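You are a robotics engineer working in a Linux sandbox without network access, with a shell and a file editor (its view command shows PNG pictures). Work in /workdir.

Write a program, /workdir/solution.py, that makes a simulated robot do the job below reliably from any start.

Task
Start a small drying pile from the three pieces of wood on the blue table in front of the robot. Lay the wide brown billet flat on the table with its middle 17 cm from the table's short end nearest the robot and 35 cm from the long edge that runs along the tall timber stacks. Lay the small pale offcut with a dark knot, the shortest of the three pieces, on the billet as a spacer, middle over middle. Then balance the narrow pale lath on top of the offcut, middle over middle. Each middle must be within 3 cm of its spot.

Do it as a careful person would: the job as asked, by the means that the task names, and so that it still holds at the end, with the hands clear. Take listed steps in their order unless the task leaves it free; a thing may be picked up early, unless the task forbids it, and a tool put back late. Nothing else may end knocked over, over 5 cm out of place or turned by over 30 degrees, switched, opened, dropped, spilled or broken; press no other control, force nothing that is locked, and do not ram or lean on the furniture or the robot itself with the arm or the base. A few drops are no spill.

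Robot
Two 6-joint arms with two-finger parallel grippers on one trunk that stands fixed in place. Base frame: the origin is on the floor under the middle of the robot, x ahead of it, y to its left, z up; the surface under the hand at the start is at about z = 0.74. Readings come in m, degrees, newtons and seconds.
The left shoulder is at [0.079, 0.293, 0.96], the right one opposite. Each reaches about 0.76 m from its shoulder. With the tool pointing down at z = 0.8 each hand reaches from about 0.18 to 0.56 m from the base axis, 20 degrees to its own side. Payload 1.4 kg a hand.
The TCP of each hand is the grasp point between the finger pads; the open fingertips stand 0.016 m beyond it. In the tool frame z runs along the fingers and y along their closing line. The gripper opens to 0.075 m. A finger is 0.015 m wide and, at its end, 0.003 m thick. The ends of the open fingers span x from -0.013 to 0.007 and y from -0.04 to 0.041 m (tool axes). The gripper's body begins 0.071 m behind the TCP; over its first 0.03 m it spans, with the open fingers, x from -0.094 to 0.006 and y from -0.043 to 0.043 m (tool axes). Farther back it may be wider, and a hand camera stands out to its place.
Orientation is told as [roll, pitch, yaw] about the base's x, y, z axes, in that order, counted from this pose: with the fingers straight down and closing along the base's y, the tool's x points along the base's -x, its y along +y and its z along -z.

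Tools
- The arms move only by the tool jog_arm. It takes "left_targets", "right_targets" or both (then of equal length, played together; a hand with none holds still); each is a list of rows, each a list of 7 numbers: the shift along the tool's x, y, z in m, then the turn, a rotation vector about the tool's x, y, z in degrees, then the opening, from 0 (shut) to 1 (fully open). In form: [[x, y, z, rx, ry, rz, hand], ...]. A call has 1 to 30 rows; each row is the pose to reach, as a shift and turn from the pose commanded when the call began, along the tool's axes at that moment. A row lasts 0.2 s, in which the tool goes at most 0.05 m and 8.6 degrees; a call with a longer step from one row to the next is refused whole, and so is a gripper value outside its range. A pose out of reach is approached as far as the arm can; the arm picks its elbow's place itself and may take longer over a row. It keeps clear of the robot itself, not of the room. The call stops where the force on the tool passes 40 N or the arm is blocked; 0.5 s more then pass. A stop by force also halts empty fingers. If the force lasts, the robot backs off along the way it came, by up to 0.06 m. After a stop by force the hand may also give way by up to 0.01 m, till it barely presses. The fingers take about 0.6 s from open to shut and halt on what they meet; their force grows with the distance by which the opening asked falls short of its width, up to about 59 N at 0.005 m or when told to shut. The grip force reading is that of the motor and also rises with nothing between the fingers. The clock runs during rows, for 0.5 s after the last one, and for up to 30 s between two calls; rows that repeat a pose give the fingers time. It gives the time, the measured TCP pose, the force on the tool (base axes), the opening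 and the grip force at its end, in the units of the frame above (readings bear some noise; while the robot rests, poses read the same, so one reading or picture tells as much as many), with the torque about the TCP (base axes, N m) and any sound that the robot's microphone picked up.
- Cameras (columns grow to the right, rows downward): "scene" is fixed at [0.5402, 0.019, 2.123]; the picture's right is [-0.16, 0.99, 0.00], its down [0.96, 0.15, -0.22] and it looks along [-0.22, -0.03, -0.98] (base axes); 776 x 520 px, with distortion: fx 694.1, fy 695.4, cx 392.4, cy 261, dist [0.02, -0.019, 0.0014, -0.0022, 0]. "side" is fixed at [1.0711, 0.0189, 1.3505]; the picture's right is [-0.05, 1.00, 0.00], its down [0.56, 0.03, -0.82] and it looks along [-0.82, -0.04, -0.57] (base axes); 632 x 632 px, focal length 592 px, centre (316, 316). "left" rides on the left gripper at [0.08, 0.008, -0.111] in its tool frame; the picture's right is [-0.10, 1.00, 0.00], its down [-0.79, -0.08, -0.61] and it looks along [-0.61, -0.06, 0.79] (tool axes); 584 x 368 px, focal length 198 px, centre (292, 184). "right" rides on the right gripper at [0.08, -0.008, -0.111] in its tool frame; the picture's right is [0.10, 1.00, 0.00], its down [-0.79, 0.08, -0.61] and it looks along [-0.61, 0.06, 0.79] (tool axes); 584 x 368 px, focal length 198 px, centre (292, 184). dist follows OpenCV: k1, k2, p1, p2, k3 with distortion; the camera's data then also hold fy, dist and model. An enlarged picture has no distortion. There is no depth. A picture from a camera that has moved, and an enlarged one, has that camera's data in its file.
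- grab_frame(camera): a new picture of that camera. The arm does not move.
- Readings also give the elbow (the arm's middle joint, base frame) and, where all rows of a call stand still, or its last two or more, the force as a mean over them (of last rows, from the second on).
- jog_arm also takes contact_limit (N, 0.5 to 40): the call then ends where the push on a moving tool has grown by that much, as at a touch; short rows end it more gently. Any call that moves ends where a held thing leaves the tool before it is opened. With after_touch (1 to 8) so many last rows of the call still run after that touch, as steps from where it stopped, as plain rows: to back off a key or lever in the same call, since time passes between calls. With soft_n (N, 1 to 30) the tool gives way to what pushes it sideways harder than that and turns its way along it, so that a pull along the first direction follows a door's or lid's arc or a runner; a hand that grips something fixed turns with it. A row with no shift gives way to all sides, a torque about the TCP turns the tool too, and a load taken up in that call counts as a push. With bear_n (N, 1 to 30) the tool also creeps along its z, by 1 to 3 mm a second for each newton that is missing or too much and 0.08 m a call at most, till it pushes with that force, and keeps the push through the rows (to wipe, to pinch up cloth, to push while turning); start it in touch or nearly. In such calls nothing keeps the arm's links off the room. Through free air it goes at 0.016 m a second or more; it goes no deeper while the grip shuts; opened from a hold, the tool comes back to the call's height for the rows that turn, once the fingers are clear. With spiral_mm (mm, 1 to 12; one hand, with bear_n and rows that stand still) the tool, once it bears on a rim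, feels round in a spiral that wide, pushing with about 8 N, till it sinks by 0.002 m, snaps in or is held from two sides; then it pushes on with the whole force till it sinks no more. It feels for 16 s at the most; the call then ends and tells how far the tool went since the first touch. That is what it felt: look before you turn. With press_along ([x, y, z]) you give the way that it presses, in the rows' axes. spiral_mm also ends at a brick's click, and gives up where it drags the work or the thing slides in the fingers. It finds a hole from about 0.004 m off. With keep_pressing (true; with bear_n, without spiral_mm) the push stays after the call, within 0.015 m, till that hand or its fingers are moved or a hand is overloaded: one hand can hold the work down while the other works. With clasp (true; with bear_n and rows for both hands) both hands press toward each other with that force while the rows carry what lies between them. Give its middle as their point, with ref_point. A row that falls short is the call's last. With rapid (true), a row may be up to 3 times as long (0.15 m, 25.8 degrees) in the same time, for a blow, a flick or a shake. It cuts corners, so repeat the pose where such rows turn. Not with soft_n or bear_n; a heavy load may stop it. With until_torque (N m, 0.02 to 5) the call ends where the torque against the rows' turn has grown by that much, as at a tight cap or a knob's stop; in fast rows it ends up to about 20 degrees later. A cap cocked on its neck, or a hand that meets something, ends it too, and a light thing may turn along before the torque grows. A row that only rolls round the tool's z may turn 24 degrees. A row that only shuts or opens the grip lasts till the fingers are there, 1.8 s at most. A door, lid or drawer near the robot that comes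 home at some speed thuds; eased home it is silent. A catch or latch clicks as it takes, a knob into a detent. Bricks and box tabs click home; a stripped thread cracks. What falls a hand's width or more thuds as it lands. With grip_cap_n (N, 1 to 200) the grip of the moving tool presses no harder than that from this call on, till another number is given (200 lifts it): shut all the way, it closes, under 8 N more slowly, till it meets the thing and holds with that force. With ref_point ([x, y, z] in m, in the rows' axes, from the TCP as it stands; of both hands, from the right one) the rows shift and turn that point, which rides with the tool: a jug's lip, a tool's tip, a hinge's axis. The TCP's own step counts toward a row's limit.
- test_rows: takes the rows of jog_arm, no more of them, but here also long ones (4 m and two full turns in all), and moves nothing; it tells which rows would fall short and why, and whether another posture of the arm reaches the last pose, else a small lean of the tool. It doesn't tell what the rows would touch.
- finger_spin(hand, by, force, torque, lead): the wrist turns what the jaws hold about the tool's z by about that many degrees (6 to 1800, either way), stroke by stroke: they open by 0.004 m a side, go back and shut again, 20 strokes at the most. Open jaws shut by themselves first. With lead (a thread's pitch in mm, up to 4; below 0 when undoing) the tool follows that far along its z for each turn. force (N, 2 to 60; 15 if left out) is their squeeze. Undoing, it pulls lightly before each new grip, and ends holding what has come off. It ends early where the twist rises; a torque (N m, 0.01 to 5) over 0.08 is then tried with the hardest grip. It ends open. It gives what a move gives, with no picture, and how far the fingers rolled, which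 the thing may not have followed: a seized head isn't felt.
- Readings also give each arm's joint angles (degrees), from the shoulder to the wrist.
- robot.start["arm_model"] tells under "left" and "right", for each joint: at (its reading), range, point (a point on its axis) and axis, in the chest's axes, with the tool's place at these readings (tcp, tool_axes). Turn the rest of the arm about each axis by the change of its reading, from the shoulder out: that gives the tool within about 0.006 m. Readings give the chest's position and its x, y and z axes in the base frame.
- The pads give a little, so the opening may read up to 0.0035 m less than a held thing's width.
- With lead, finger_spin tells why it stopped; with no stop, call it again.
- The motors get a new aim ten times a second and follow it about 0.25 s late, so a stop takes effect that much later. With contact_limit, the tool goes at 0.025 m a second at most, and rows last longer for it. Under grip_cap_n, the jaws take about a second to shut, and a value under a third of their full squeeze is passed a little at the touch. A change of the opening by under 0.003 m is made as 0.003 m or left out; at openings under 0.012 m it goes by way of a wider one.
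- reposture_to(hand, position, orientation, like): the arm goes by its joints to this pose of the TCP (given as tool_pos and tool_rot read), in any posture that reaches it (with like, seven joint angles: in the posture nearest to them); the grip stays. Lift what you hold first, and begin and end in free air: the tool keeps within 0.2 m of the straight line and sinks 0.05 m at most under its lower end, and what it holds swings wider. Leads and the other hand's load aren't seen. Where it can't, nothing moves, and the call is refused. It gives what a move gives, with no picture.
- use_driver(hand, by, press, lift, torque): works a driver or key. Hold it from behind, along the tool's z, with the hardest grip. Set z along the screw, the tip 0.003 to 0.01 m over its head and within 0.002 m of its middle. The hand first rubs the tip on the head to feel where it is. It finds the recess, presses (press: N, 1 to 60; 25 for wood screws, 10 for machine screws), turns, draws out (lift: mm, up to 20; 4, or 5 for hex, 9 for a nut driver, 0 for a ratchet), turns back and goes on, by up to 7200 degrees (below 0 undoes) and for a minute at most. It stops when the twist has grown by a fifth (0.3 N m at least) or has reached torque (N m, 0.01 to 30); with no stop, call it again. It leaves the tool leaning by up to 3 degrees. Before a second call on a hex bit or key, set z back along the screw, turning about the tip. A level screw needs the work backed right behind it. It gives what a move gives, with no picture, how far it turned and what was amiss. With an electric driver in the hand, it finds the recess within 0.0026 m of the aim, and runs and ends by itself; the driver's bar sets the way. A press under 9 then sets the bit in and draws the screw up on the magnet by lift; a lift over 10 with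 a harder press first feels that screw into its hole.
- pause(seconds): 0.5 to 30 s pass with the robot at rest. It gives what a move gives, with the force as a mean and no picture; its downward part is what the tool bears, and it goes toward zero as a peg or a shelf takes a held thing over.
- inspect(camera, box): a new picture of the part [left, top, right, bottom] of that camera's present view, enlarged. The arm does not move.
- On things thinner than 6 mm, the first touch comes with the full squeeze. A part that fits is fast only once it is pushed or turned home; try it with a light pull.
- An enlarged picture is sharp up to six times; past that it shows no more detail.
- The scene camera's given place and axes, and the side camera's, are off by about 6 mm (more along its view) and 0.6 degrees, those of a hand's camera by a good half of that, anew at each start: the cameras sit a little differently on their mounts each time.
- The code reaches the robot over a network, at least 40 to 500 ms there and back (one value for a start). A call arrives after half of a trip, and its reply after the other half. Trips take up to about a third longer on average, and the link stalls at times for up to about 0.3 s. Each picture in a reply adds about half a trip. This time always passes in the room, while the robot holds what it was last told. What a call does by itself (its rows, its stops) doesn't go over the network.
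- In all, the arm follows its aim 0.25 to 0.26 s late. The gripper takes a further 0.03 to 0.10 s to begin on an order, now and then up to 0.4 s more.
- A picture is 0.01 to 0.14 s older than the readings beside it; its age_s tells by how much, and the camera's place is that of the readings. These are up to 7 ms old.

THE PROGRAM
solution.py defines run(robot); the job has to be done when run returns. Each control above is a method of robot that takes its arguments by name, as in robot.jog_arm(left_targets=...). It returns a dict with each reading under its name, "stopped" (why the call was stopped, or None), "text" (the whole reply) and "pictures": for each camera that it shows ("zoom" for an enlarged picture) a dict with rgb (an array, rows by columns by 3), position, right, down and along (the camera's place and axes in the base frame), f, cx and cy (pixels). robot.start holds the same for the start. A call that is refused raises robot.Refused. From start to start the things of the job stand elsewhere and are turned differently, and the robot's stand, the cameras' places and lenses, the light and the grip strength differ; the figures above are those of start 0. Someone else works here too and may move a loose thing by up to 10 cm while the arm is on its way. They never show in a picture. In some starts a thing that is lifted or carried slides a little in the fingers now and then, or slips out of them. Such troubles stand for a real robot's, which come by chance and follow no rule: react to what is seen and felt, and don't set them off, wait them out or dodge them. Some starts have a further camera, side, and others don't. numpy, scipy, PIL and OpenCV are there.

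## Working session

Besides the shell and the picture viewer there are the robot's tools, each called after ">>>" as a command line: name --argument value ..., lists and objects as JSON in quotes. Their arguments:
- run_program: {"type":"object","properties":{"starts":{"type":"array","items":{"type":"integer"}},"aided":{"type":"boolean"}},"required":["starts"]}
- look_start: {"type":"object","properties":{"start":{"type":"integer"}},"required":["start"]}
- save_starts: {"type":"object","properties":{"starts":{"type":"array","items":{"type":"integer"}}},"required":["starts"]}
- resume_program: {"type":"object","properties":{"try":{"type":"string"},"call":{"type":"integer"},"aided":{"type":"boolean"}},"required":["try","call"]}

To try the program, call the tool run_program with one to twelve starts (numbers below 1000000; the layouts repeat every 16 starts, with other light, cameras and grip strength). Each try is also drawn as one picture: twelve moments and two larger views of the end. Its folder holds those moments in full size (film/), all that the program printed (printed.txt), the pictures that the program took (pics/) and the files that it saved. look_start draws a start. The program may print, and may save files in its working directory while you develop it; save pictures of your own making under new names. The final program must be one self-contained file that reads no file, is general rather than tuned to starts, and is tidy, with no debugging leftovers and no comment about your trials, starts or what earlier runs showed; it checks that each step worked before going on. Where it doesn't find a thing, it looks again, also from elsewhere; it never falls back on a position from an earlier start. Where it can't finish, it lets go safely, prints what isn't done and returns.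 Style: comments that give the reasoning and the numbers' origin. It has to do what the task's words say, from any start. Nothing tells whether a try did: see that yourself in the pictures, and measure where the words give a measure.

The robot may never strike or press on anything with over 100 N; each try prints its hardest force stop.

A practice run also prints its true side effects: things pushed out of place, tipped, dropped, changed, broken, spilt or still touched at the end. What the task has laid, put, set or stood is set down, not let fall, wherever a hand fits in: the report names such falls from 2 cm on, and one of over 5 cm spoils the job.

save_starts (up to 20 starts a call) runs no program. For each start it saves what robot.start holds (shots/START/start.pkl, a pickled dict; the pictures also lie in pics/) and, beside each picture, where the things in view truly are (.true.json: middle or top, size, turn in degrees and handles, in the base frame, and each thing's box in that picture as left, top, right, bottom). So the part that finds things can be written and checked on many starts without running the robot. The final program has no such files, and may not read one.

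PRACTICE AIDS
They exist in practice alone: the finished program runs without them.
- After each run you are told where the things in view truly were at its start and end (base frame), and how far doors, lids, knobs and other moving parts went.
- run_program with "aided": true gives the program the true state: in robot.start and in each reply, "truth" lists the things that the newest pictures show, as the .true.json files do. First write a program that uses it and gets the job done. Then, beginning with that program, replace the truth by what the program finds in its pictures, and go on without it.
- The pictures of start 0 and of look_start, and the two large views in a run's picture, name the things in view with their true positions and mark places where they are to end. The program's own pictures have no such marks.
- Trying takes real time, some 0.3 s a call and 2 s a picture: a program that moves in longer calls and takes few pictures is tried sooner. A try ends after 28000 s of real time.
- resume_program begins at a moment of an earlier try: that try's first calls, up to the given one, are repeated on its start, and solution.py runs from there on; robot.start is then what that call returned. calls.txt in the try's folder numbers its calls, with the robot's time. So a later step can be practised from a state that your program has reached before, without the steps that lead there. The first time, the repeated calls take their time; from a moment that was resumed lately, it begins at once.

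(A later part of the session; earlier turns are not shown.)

View /workdir/pics/m_scene0.png

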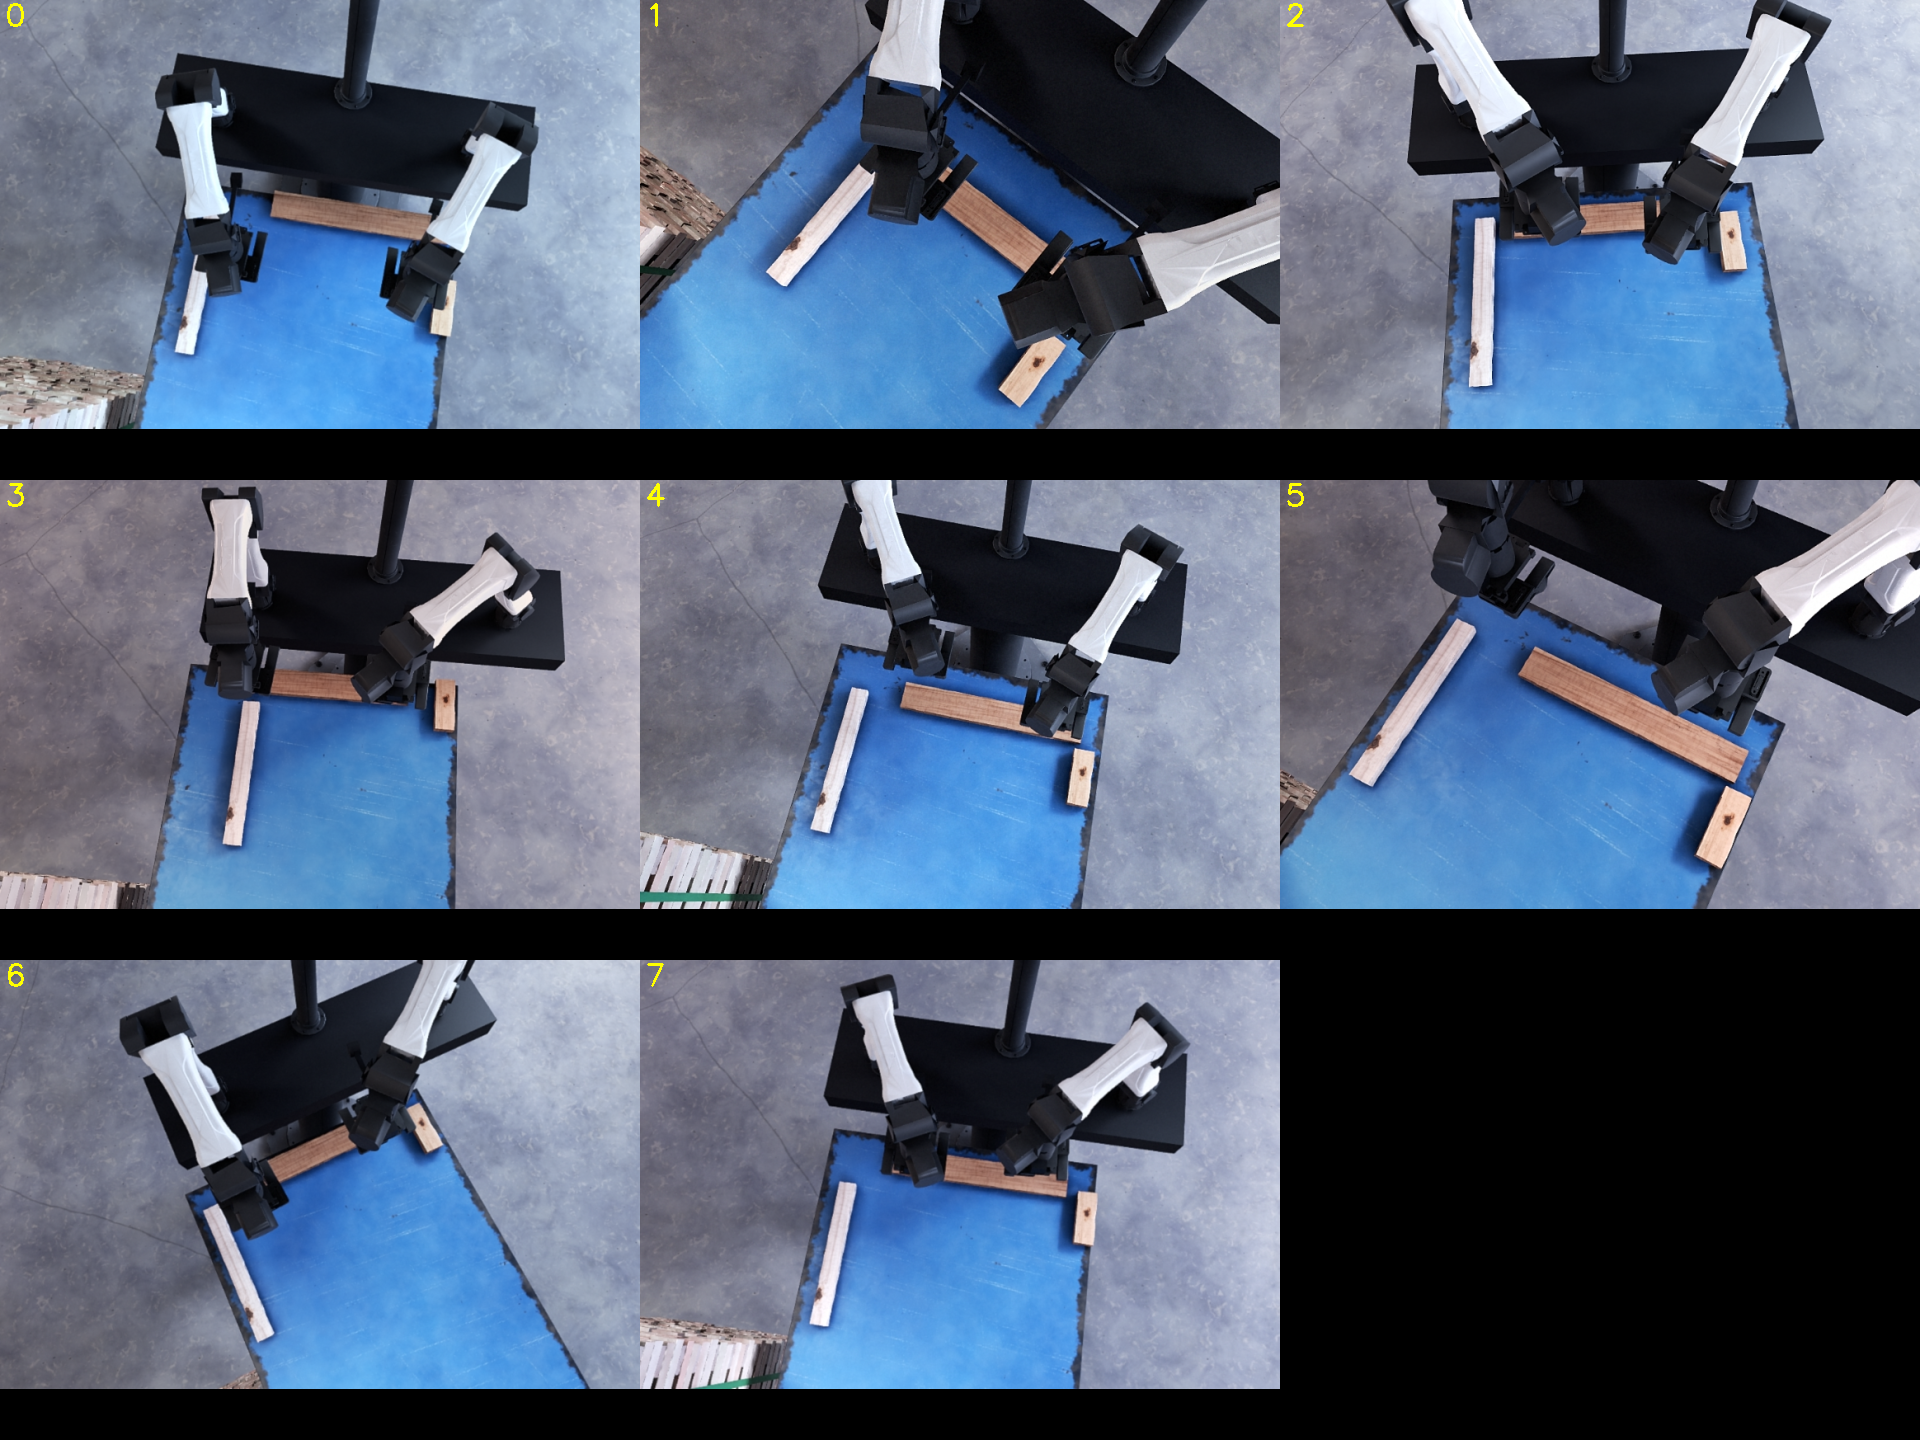

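View /workdir/pics/m_scene1.png

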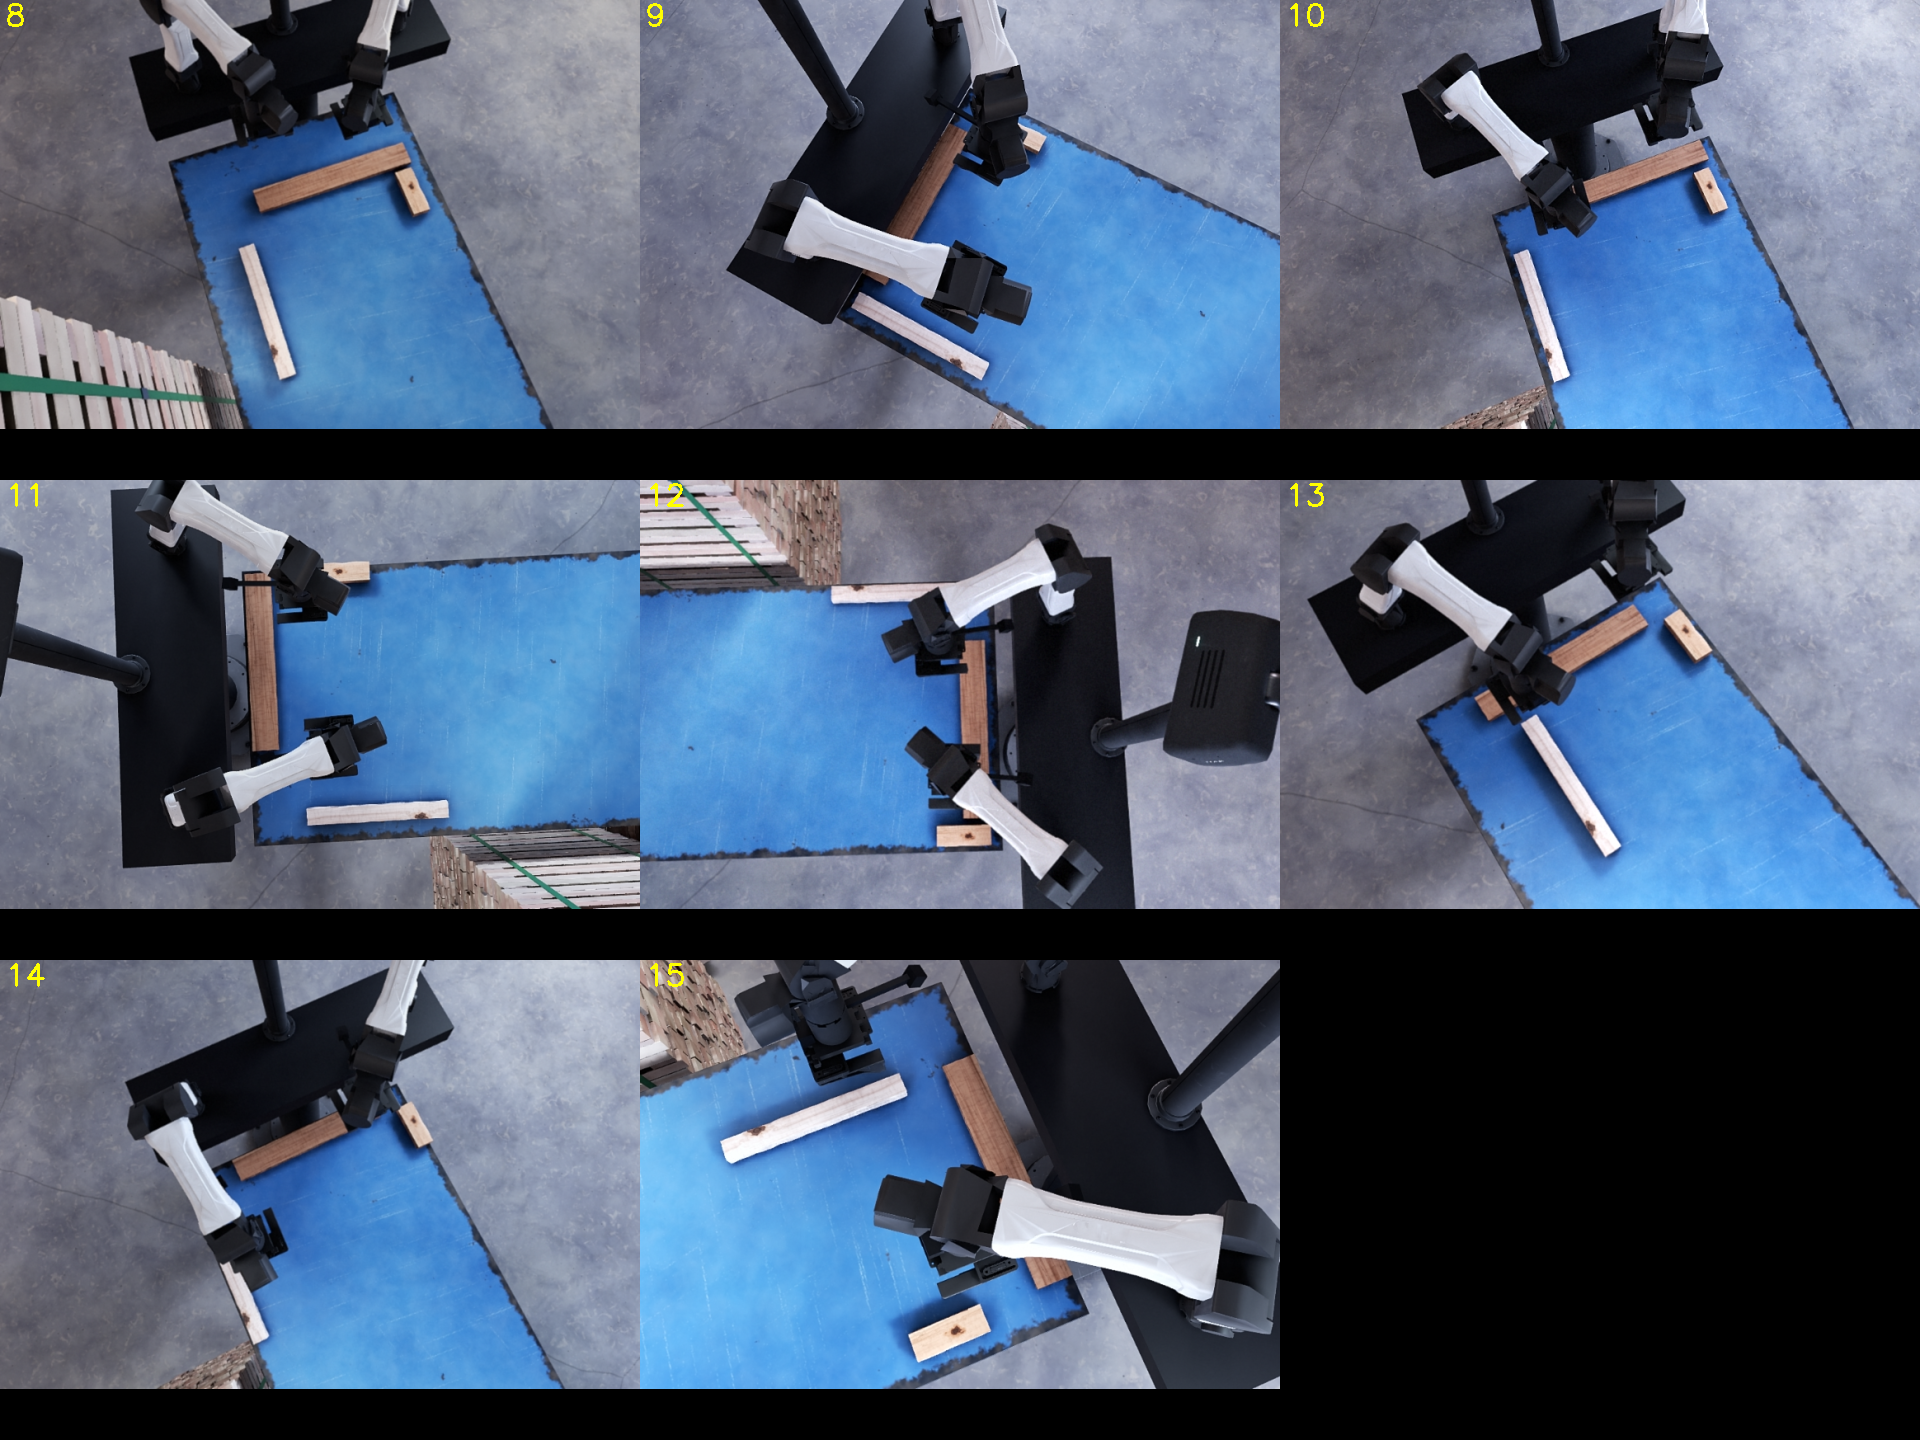

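```bash
mkdir -p /workdir/dev; cd /workdir; cat > dev/common.py <<'E'
import pickle, json, glob, cv2, numpy as np
def load(i): return pickle.load(open(f'/workdir/shots/{i}/start.pkl','rb'))
def truth(i):
    T={}
    for f in glob.glob(f'/workdir/shots/{i}/pics/*.true.json'):
        for t in json.load(open(f))['things']: T[t['name']]=t
    return T
def KD(p):
    return np.array([[p['f'],0,p['cx']],[0,p.get('fy',p['f']),p['cy']],[0,0,1.]]), np.array(p.get('dist',np.zeros(5)),float)
def proj(p,X):
    K,D=KD(p); R=np.array([p['right'],p['down'],p['along']])
    Y=(np.asarray(X,float).reshape(-1,3)-p['position'])@R.T
    return cv2.projectPoints(Y,np.zeros(3),np.zeros(3),K,D)[0].reshape(-1,2)
def ray(p,uv):
    K,D=KD(p); R=np.array([p['right'],p['down'],p['along']])
    n=cv2.undistortPoints(np.array(uv,float).reshape(-1,1,2),K,D).reshape(-1,2)
    return np.c_[n,np.ones(len(n))]@R
def tri(obs):
    A=np.zeros((3,3));b=np.zeros(3)
    for p,uv in obs:
        d=ray(p,uv)[0];d/=np.linalg.norm(d);M=np.eye(3)-np.outer(d,d);A+=M;b+=M@p['position']
    return np.linalg.solve(A,b)
def ortho(p,z,x0=0,x1=1.1,y0=-0.7,y1=0.6,res=0.002):
    xs=np.arange(x0,x1,res);ys=np.arange(y0,y1,res)
    X,Y=np.meshgrid(xs,ys,indexing='ij')
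    uv=proj(p,np.c_[X.ravel(),Y.ravel(),np.full(X.size,z)]).reshape(*X.shape,2).astype(np.float32)
    return cv2.remap(p['rgb'],uv[...,0],uv[...,1],cv2.INTER_LINEAR)
E
python3 - <<'E'
import sys; sys.path.insert(0,'/workdir/dev')
from common import *
s=load(0); P=s['pictures']
print('plate front right top',tri([(P['scene'],(191,177)),(P['side'],(83,248))]))
print('plate front right bot',tri([(P['scene'],(192,189)),(P['side'],(89,278))]))
print('plate front left top',tri([(P['scene'],(641,243)),(P['side'],(578,258))]))
print('plate back right top',tri([(P['scene'],(216,65)),(P['side'],(124,195))]))
ims=[]
for i in (0,8,9,11,12,15):
    s=load(i);T=truth(i);o=ortho(s['pictures']['scene'],0.74).copy()
    g=T['far table top']['top']
    def px(x,y): return (int(round((y+0.7)/0.002)),int(round(x/0.002)))
    cv2.line(o,px(g[0]-0.17,g[1]-0.35),px(1.1,g[1]-0.35),(255,255,0),1)
    cv2.line(o,px(g[0]-0.17,g[1]+0.35),px(1.1,g[1]+0.35),(255,255,0),1)
    cv2.line(o,px(g[0]-0.17,g[1]-0.35),px(g[0]-0.17,g[1]+0.35),(255,255,0),1)
    ims.append(o)
cv2.imwrite('/workdir/pics/o.png',np.vstack([np.hstack(ims[:3]),np.hstack(ims[3:])])[...,::-1])
E
```

```text
plate front right top [ 0.15794135 -0.43411194  0.85754265]
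plate front right bot [ 0.16296789 -0.44118851  0.79907922]
plate front left top [0.14994289 0.43101893 0.85463213]
plate back right top [-0.07925159 -0.43620614  0.85745994]
```

View /workdir/pics/o.png

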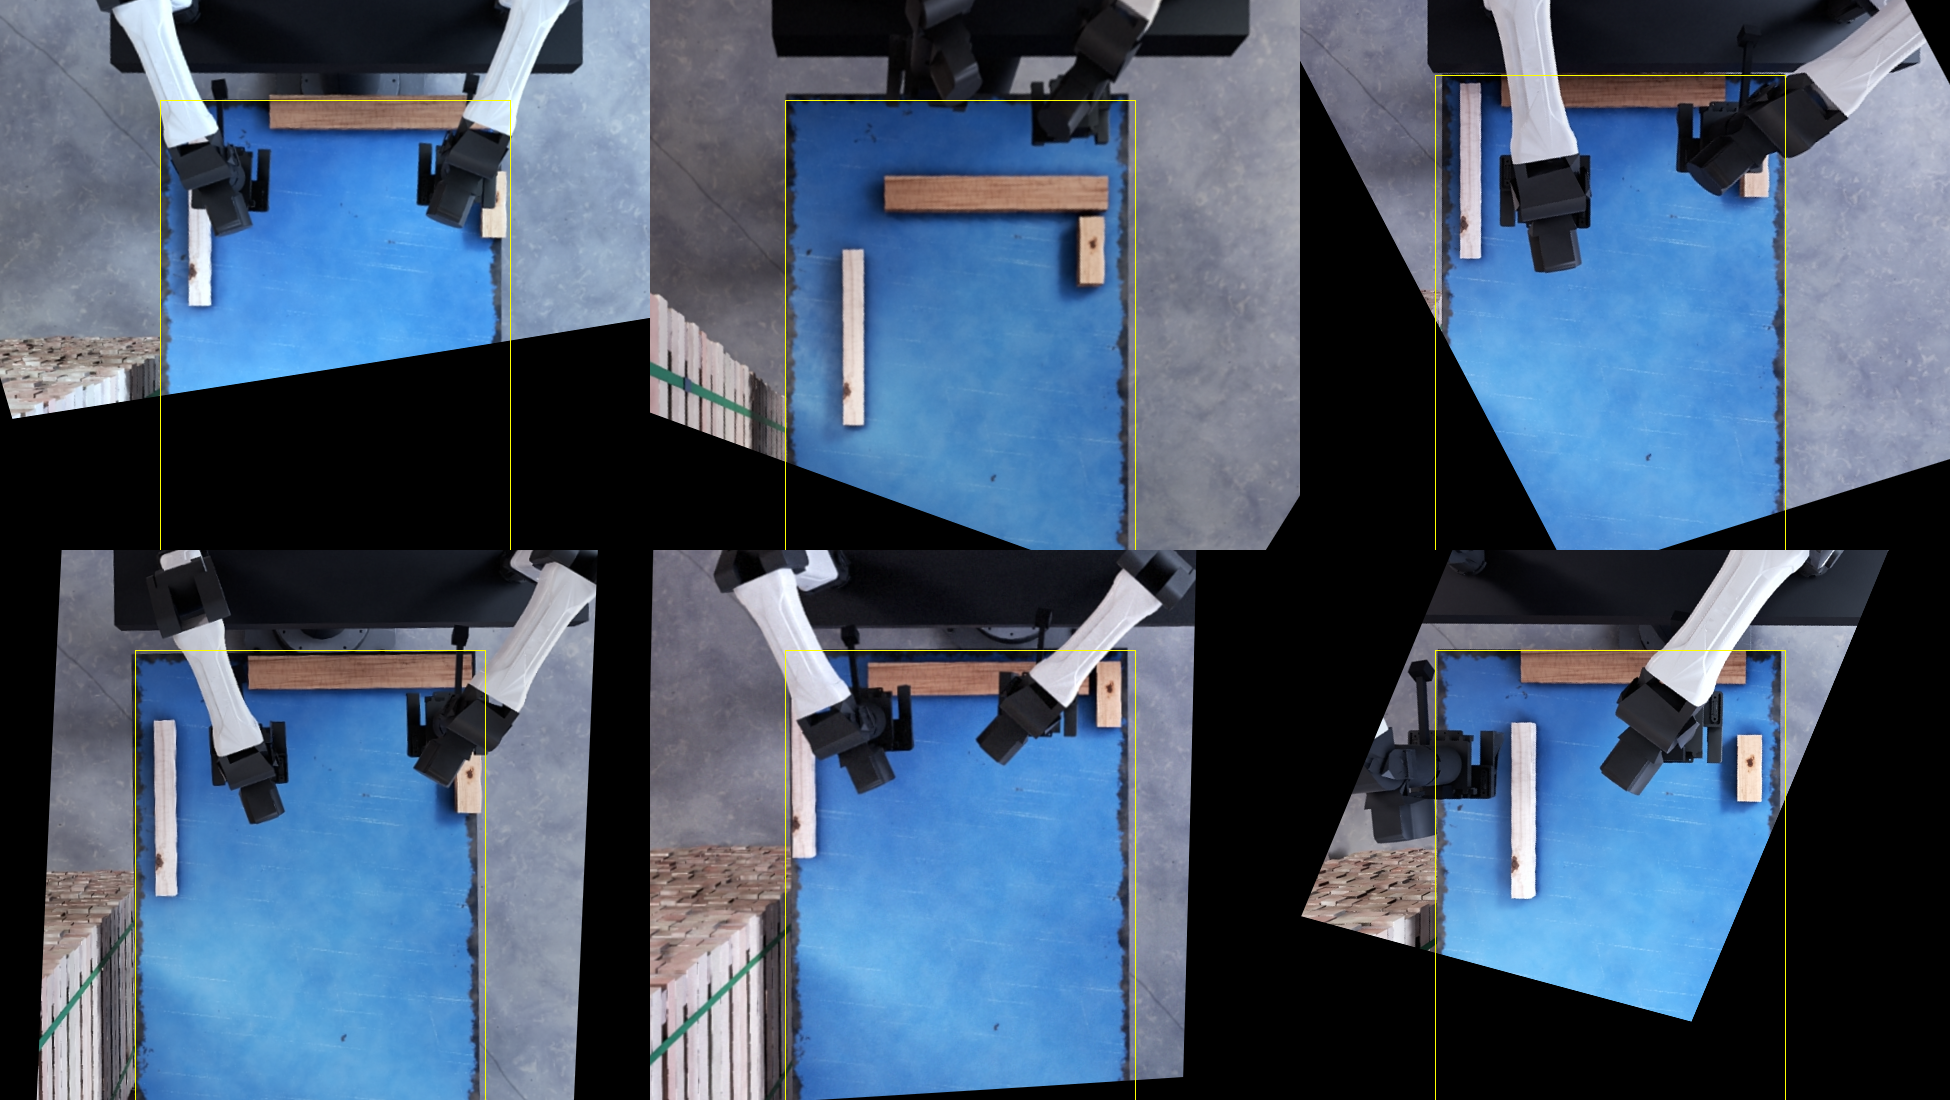

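```bash
cd /workdir; cat > dev/explib.py <<'E'
import numpy as np, pickle, time
from scipy.spatial.transform import Rotation as Rot
DOWN=np.diag([-1.,1,-1])
def Rof(rpy): return Rot.from_euler('xyz',rpy,degrees=True).as_matrix()@DOWN
def rpy(R): return Rot.from_matrix(R@DOWN).as_euler('xyz',degrees=True)
def pose(s,h): return np.array(s[h+'_tool_pos']),Rof(s[h+'_tool_rot'])
def rows(s,h,p,R,g,n=None,step=0.04,hold=1):
    p0,R0=pose(s,h); d=R0.T@(np.array(p)-p0); r=Rot.from_matrix(R0.T@R).as_rotvec(degrees=True)
    if n is None: n=max(1,int(np.ceil(max(np.linalg.norm(d)/step,np.linalg.norm(r)/8))))
    return [[*map(float,d*min(k,n)/n),*map(float,r*min(k,n)/n),g] for k in range(1,n+1+hold)]
def show(s,h): print(h,s['clock'],s[h+'_tool_pos'],s[h+'_tool_rot'],'F',s[h+'_force'],'w',s[h+'_grip_width'],s[h+'_grip_force'],'q',s[h+'_joint angles'],s['stopped'])
E
cat dev/explib.py > solution.py; cat >> solution.py <<'E'
def run(robot):
    s=robot.start
    print([k for k in s]); print(s.get('truth'))
    log=[]
    for x in (0.24,0.22,0.21,0.20,0.19,0.18):
        for h,yaw in (('left',-90),('right',90)):
            r=robot.test_rows(**{h+'_targets':rows(s,h,[x,-0.08,0.9],Rof([0,0,yaw]),1,n=1,hold=0)+rows(s,h,[x,-0.08,0.76],Rof([0,0,yaw]),1,n=1,hold=0)})
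            print(x,h,r['text'])
    print({k:v for k,v in r.items()})
    s=robot.jog_arm(left_targets=rows(s,'left',[0.28,0.5,0.98],Rof([0,0,30]),1,n=14),right_targets=rows(s,'right',[0.28,-0.5,0.98],Rof([0,0,-30]),1,n=14))
    print(s['text']); print(list(s), list(s['pictures']))
    log.append(s)
    for c in ('scene','side'):
        a=robot.grab_frame(camera=c); print(a['text']); print(list(a)); log.append(a)
    a=robot.inspect(camera='scene',box=[200,100,500,400]); print(a['text']); log.append(a)
    print({k:(v if k!='rgb' else v.shape) for k,v in a['pictures']['zoom'].items()})
    a=robot.inspect(camera='left',box=[200,100,400,260]); print(a['text']); log.append(a)
    print({k:(v if k!='rgb' else v.shape) for k,v in a['pictures']['zoom'].items()})
    for z in (0.95,0.90,0.85):
        s=robot.jog_arm(left_targets=rows(s,'left',[0.26,-0.08,z],Rof([0,0,-90]),1)); show(s,'left')
        a=robot.grab_frame(camera='left'); log.append(a)
    a=robot.grab_frame(camera='side'); log.append(a)
    pickle.dump(log,open('log.pkl','wb'))
E
```

```text
(no output)
```

>>> run_program --starts '[9]' --aided true

```text
start 9: the program ran to its end; ended at 12 s after 24 calls; force stops 0; side effects: none; picture: runs/002_start9/film.png
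truly, at the start (base frame, m): wide wooden billet middle [0.186, -0.086, 0.749], turned 180.0 degrees; far table top top [0.32, -0.08, 0.74], turned 90.0 degrees; wooden offcut middle [0.332, 0.193, 0.751], turned 90.0 degrees; short pale lath middle [0.346, -0.366, 0.751], turned 90.0 degrees
truly, at the end (base frame, m): wide wooden billet middle [0.186, -0.086, 0.749], turned 180.0 degrees; far table top top [0.32, -0.08, 0.74], turned 90.0 degrees; wooden offcut middle [0.332, 0.193, 0.751], turned 90.0 degrees; short pale lath middle [0.346, -0.366, 0.751], turned 90.0 degrees
[0.04, 0.344, 0.022], 'yaw': 90.0, 'tilt': 0, 'foot_top_z': [0.74, 0.762]}], 'pictures': {}}
clock: 4.8
left_tool_pos: [0.2791, 0.5002, 0.9792]
left_tool_rot: [0.4, -0.4, 30.2]
left_force: [-2.6, -2.4, -1.5]
left_ft_torque: [0.05, 0.02, 0.02]
left_grip_width: 0.075
left_grip_force: 0.0
left_joint angles: [-40.7, 14.4, 0.0, 88.5, 76.7, 90.3, -10.5]
left_elbow: [0.1249, 0.3562, 1.2159]
right_tool_pos: [0.2798, -0.5007, 0.9814]
right_tool_rot: [-0.3, -0.2, -30.0]
right_force: [-0.6, 1.3, 0.4]
right_ft_torque: [0.0, 0.02, -0.03]
right_grip_width: 0.075
right_grip_force: 0.1
right_joint angles: [-40.7, 14.8, 0.0, 87.4, 77.5, 90.3, -10.7]
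right_elbow: [0.126, -0.3571, 1.215]
left joints allow a turn about the tool's z of: [110.0, -130.0]
right joints allow a turn about the tool's z of: [130.0, -110.0]
chest position: [-0.0001, 0.0, 0.9599]
chest axes: [[1.0, 0.0, 0.0], [0.0, 1.0, 0.0], [0.0, 0.0, 1.0]]
['stopped', 'text', 'clock', 'left_tool_pos', 'left_tool_rot', 'left_force', 'left_ft_torque', 'left_grip_width', 'left_grip_force', 'left_joint angles', 'left_elbow', 'right_tool_pos', 'right_tool_rot', 'right_force', 'right_ft_torque', 'right_grip_width', 'right_grip_force', 'right_joint angles', 'right_elbow', "left joints allow a turn about the tool's z of", "right joints allow a turn about the tool's z of", 'chest position', 'chest axes', 'truth', 'pictures'] []
taken
['stopped', 'text', 'taken', 'truth', 'pictures']
taken
['stopped', 'text', 'taken', 'truth', 'pictures']
1.74 times; it has an f, cx and cy of its own
{'position': array([ 0.4147, -0.2753,  1.7486]), 'right': array([0.8846, 0.4664, 0.    ]), 'down': array([ 0.453 , -0.8592, -0.2381]), 'along': array([-0.111 ,  0.2106, -0.9712]), 'f': 866.4, 'cx': 460.7, 'cy': 279.0, 'age_s': 0.022, 'rgb': (519, 776, 3)}
2.30 times; it has an f, cx and cy of its own
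{'position': array([0.2052, 0.4661, 1.091 ]), 'right': array([-0.4156,  0.9095,  0.0098]), 'down': array([0.7183, 0.3216, 0.6171]), 'along': array([ 0.558 ,  0.2635, -0.7869]), 'f': 456.1, 'cx': 273.6, 'cy': 193.2, 'age_s': 0.02, 'rgb': (368, 584, 3)}
left 9.1 [0.2598, -0.0687, 0.958] [0.0, -1.0, -88.0] F [-4.8, 10.9, -4.7] w 0.075 0.1 q [63.8, 45.7, 0.0, 45.6, 87.8, 89.5, -24.1] None
left 10.5 [0.2612, -0.082, 0.9039] [0.1, -0.5, -89.9] F [0.7, -0.4, 0.9] w 0.075 0.0 q [64.7, 48.4, 0.0, 53.3, 77.9, 89.8, -25.3] None
left 11.8 [0.2585, -0.079, 0.8505] [0.0, -0.2, -90.0] F [0.5, -0.3, 0.8] w 0.075 0.1 q [64.9, 48.6, 0.0, 65.1, 66.1, 89.9, -25.1] None
```

```bash
cd /workdir; ls runs/002_start9 runs/002_start9/*/; head -c 5000 runs/002_start9/printed.txt | cut -c1-400; cat runs/002_start9/calls.txt | cut -c1-150 | tail -14
python3 - <<'E'
import pickle,cv2,numpy as np
L=pickle.load(open('/workdir/runs/002_start9/log.pkl','rb'))
ims=[]
for a in L:
    for c,p in a['pictures'].items():
        im=p['rgb'];h,w=im.shape[:2]; sc=min(640/w,440/h)
        im=cv2.resize(im,None,fx=sc,fy=sc,interpolation=cv2.INTER_AREA); o=np.zeros((440,640,3),np.uint8); o[:im.shape[0],:im.shape[1]]=im; ims.append(o)
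while len(ims)%3: ims.append(o*0)
cv2.imwrite('/workdir/pics/o.png',np.vstack([np.hstack(ims[r:r+3]) for r in range(0,len(ims),3)])[...,::-1])
E
```

```text
runs/002_start9:
calls.txt
film
film.png
log.pkl
pics
printed.txt
solution.py

runs/002_start9/film/:
00_0s.png
01_0s.png
02_5s.png
03_5s.png
04_5s.png
05_5s.png
06_10s.png
07_10s.png
08_10s.png
09_10s.png
10_12s.png
11_12s.png

runs/002_start9/pics/:
000_left.json
000_left.png
000_right.json
000_right.png
000_scene.json
000_scene.png
000_side.json
000_side.png
014_scene.json
014_scene.png
015_side.json
015_side.png
016_zoom.json
016_zoom.png
017_zoom.json
017_zoom.png
019_left.json
019_left.png
022_left.json
022_left.png
024_left.json
024_left.png
025_side.json
025_side.png
['stopped', 'text', 'clock', 'left_tool_pos', 'left_tool_rot', 'left_force', 'left_ft_torque', 'left_grip_width', 'left_grip_force', 'left_joint angles', 'left_elbow', 'right_tool_pos', 'right_tool_rot', 'right_force', 'right_ft_torque', 'right_grip_width', 'right_grip_force', 'right_joint angles', 'right_elbow', 'chest position', 'chest axes', 'truth', 'pictures', 'arm_model']
[{'name': 'wide wooden billet', 'centre': [0.186, -0.086, 0.749], 'size': [0.065, 0.44, 0.018], 'yaw': 180.0, 'tilt': 0, 'foot_top_z': [0.74, 0.758]}, {'name': 'far table top', 'top': [0.32, -0.08, 0.74], 'size': [0.64, 0.3], 'yaw': 90.0}, {'name': 'wooden offcut', 'centre': [0.332, 0.193, 0.751], 'size': [0.048, 0.13, 0.023], 'yaw': 90.0, 'tilt': 0, 'foot_top_z': [0.74, 0.763]}, {'name': 'short p
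0.24 left every row is in reach
0.24 right right hand would fall short: row 1, 2 (row 1: the arm would meet the other arm; short by 0.1 m and 44.0 degrees; no clear posture reaches the last pose from here; it does with the tool turned by [21.0, 21.0, 0.0] degrees about the base axes)
0.22 left left hand would fall short: row 2 (row 2: the arm would meet the robot's body; short by 0.06 m and 0.0 degrees; no clear posture reaches the last pose from here; it does with the tool turned by [0.0, 15.0, 0.0] degrees about the base axes)
0.22 right right hand would fall short: row 1, 2 (row 1: the arm would meet the other arm; short by 0.11 m and 46.0 degrees; no clear posture reaches the last pose from here; it does with the tool turned by [21.0, 21.0, 0.0] degrees about the base axes)
0.21 left left hand would fall short: row 2 (row 2: the arm would meet the robot's body; short by 0.084 m and 0.0 degrees; no clear posture reaches the last pose from here; it does with the tool turned by [0.0, 30.0, 0.0] degrees about the base axes)
0.21 right right hand would fall short: row 1, 2 (row 1: the arm would meet the other arm; short by 0.115 m and 47.0 degrees; no clear posture reaches the last pose from here; it does with the tool turned by [21.0, 21.0, 0.0] degrees about the base axes)
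0.2 left left hand would fall short: row 2 (row 2: the arm would meet the robot's body; short by 0.117 m and 0.0 degrees; no clear posture reaches the last pose from here; it does with the tool turned by [0.0, 30.0, 0.0] degrees about the base axes)
0.2 right right hand would fall short: row 1, 2 (row 1: the arm would meet the other arm; short by 0.121 m and 48.0 degrees; no clear posture reaches the last pose from here)
0.19 left left hand would fall short: row 2 (row 2: the arm would meet the robot's body; short by 0.117 m and 0.0 degrees; no clear posture reaches the last pose from here)
0.19 right right hand would fall short: row 1, 2 (row 1: the arm would meet the other arm; short by 0.126 m and 49.0 degrees; no clear posture reaches the last pose from here)
0.18 left left hand would fall short: row 2 (row 2: the arm would meet the robot's body; short by 0.117 m and 0.0 degrees; no clear posture reaches the last pose from here)
0.18 right right hand would fall short: row 1, 2 (row 1: the arm would meet the other arm; short by 0.133 m and 50.0 degrees; no clear posture reaches the last pose from here)
{'stopped': None, 'text': 'right hand would fall short: row 1, 2 (row 1: the arm would meet the other arm; short by 0.133 m and 50.0 degrees; no clear posture reaches the last pose from here)', 'right hand would fall short': 'row 1, 2 (row 1: the arm would meet the other arm; short by 0.133 m and 50.0 degrees; no clear posture reaches the last pose from here)', 'truth': [{'name': 'wide wooden bill
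clock: 4.8
left_tool_pos: [0.2791, 0.5002, 0.9792]
left_tool_rot: [0.4, -0.4, 30.2]
left_force: [-2.6, -2.4, -1.5]
left_ft_torque: [0.05, 0.02, 0.02]
left_grip_width: 0.075
left_grip_force: 0.0
left_joint angles: [-40.7, 14.4, 0.0, 88.5, 76.7, 90.3, -10.5]
left_elbow: [0.1249, 0.3562, 1.2159]
right_tool_pos: [0.2798, -0.5007, 0.9814]
right_tool_rot: [-0.3, -0.2, -30.0]
right_force: [-0.6, 1.3, 0.4]
right_ft_torque: [0.0, 0.02, -0.03]
right_grip_width: 0.075
right_grip_force: 0.1
right_joint angles: [-40.7, 14.8, 0.0, 87.4, 77.5, 90.3, -10.7]
right_elbow: [0.126, -0.3571, 1.215]
left joints allow a turn about the tool's z of: [110.0, -130.0]
right joints allow a turn about the tool's z of: [130.0, -110.0]
chest position: [-0.0001, 0.0, 0.9599]
11 1.0 s test_rows
12 1.1 s test_rows
13 4.8 s jog_arm
14 4.9 s grab_frame
15 5.0 s grab_frame
16 5.2 s inspect
17 5.3 s inspect
18 9.1 s jog_arm
19 9.2 s grab_frame
20 10.5 s jog_arm
21 10.5 s grab_frame
22 11.8 s jog_arm
23 11.8 s grab_frame
24 12.0 s grab_frame
```

View /workdir/pics/o.png

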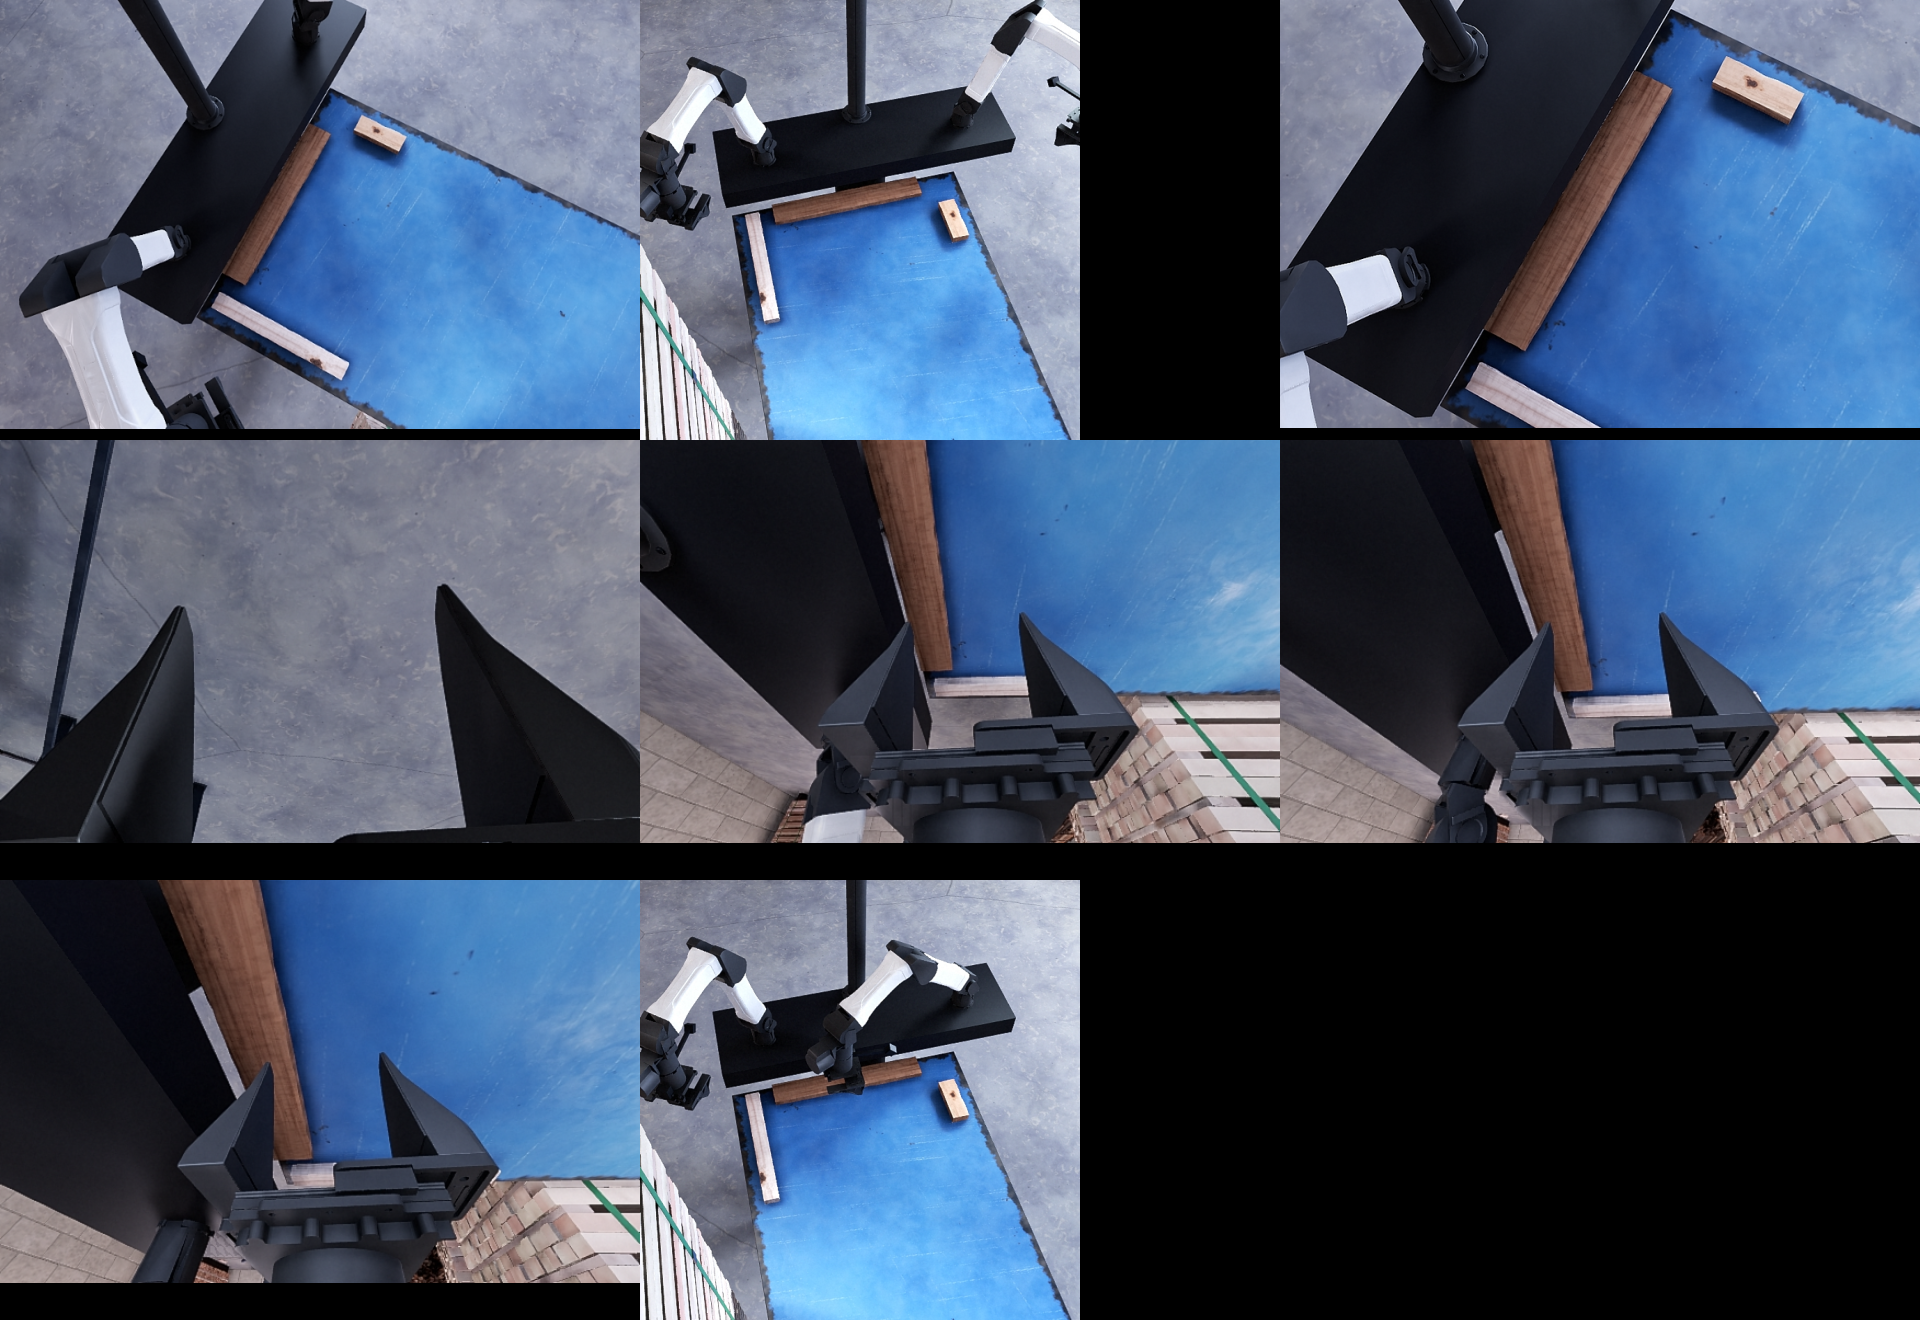

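```bash
cd /workdir; cat dev/explib.py > solution.py; cat >> solution.py <<'E'
import re
def run(robot):
    s=robot.start
    s=robot.jog_arm(left_targets=rows(s,'left',[0.33,0.1,0.9],Rof([0,0,-30]),1,n=14),right_targets=rows(s,'right',[0.28,-0.5,0.98],Rof([0,0,-30]),1,n=14))
    def probe(y,R,g,z=0.76):
        rr=sum([rows(s,'left',p,R,g,n=1,hold=0) for p in ([0.31,y,0.85],[0.31,y,z],[0.10,y,z])],[])
        t=robot.test_rows(left_targets=rr)['text']
        m=re.search(r'row ([\d, ]+) \(row (\d): ([^;]*); short by ([\d.]+) m and ([\d.]+)',t)
        if not m: return t
        return f"{0.10+float(m[4]):.3f}" + ('' if 'body' in m[3] and m[2]=='3' else f' [{m[2]} {m[3][:40]}]')
    Ry=lambda a:Rot.from_euler('y',a,degrees=True).as_matrix()
    Rx=lambda a:Rot.from_euler('x',a,degrees=True).as_matrix()
    for g in (1,0):
        for yaw in (-90,-60,-30,0,30):
            print('g',g,'yaw',yaw,[ (t,probe(0.05,Ry(t)@Rof([0,0,yaw]),g)) for t in (-30,-15,0,5,10,15,30,45)])
    for z in (0.75,0.78,0.8,0.82,0.85):
        print('z',z,[probe(0.05,Rof([0,0,yaw]),1,z) for yaw in (-90,0)])
    for pitch in (-40,-20,20,40):
        print('pitch',pitch,probe(0.05,Rx(pitch)@Rof([0,0,-90]),1))
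    s=robot.jog_arm(left_targets=rows(s,'left',[0.33,0.1,0.9],Rof([0,0,-30]),0,n=6))
    for yaw in (-90,-60,-30,0):
        print('shut yaw',yaw,[ (t,probe(0.05,Ry(t)@Rof([0,0,yaw]),0,0.772)) for t in (0,10,20,30,45)])
E
```

```text
(no output)
```

>>> run_program --starts '[9]'

```text
start 9: the program ran to its end; ended at 15 s after 116 calls; force stops 0; side effects: none; picture: runs/003_start9/film.png
truly, at the start (base frame, m): wide wooden billet middle [0.186, -0.086, 0.749], turned 180.0 degrees; far table top top [0.32, -0.08, 0.74], turned 90.0 degrees; wooden offcut middle [0.332, 0.193, 0.751], turned 90.0 degrees; short pale lath middle [0.346, -0.366, 0.751], turned 90.0 degrees
truly, at the end (base frame, m): wide wooden billet middle [0.186, -0.086, 0.749], turned 180.0 degrees; far table top top [0.32, -0.08, 0.74], turned 90.0 degrees; wooden offcut middle [0.332, 0.193, 0.751], turned 90.0 degrees; short pale lath middle [0.346, -0.366, 0.751], turned 90.0 degrees
273'), (-15, '0.243'), (0, '0.223'), (5, '0.218'), (10, '0.213'), (15, '0.208'), (30, '0.196'), (45, '0.123 [1 joint 4 at its end (1 is at the shoulder]')]
g 1 yaw -30 [(-30, '0.304'), (-15, '0.282'), (0, '0.204'), (5, '0.199'), (10, '0.193'), (15, '0.189'), (30, '0.180'), (45, '0.126 [1 joint 4 at its end (1 is at the shoulder]')]
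g 1 yaw 0 [(-30, "0.149 [2 the arm would meet the robot's body]"), (-15, '0.298'), (0, '0.173'), (5, '0.169'), (10, '0.167'), (15, '0.163'), (30, '0.152'), (45, '0.130 [1 joint 4 at its end (1 is at the shoulder]')]
g 1 yaw 30 [(-30, "0.143 [2 the arm would meet the robot's body]"), (-15, '0.290'), (0, '0.202'), (5, '0.197'), (10, '0.193'), (15, '0.189'), (30, '0.179'), (45, '0.133 [1 joint 4 at its end (1 is at the shoulder]')]
g 0 yaw -90 [(-30, '0.256'), (-15, '0.244'), (0, '0.229'), (5, '0.225'), (10, '0.219'), (15, '0.213'), (30, '0.200'), (45, '0.120 [1 joint 4 at its end (1 is at the shoulder]')]
g 0 yaw -60 [(-30, '0.273'), (-15, '0.243'), (0, '0.223'), (5, '0.218'), (10, '0.213'), (15, '0.208'), (30, '0.196'), (45, '0.123 [1 joint 4 at its end (1 is at the shoulder]')]
g 0 yaw -30 [(-30, '0.304'), (-15, '0.282'), (0, '0.204'), (5, '0.199'), (10, '0.193'), (15, '0.189'), (30, '0.180'), (45, '0.126 [1 joint 4 at its end (1 is at the shoulder]')]
g 0 yaw 0 [(-30, "0.149 [2 the arm would meet the robot's body]"), (-15, '0.298'), (0, '0.173'), (5, '0.169'), (10, '0.167'), (15, '0.163'), (30, '0.152'), (45, '0.130 [1 joint 4 at its end (1 is at the shoulder]')]
g 0 yaw 30 [(-30, "0.143 [2 the arm would meet the robot's body]"), (-15, '0.290'), (0, '0.202'), (5, '0.197'), (10, '0.193'), (15, '0.189'), (30, '0.179'), (45, '0.133 [1 joint 4 at its end (1 is at the shoulder]')]
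z 0.75 ['0.230', '0.259']
z 0.78 ['0.229', '0.173']
z 0.8 ['0.229', '0.174']
z 0.82 ['0.223', '0.174']
z 0.85 ['0.212', '0.174']
pitch -40 0.230
pitch -20 0.230
pitch 20 0.230
pitch 40 0.123 [1 joint 4 at its end (1 is at the shoulder]
shut yaw -90 [(0, '0.208'), (10, '0.195'), (20, '0.180'), (30, '0.165'), (45, '0.120 [1 joint 4 at its end (1 is at the shoulder]')]
shut yaw -60 [(0, '0.200'), (10, '0.186'), (20, '0.173'), (30, '0.166'), (45, '0.122 [1 joint 4 at its end (1 is at the shoulder]')]
shut yaw -30 [(0, '0.188'), (10, '0.176'), (20, '0.168'), (30, '0.164'), (45, '0.126 [1 joint 4 at its end (1 is at the shoulder]')]
shut yaw 0 [(0, '0.172'), (10, '0.168'), (20, '0.163'), (30, '0.159'), (45, '0.130 [1 joint 4 at its end (1 is at the shoulder]')]
```

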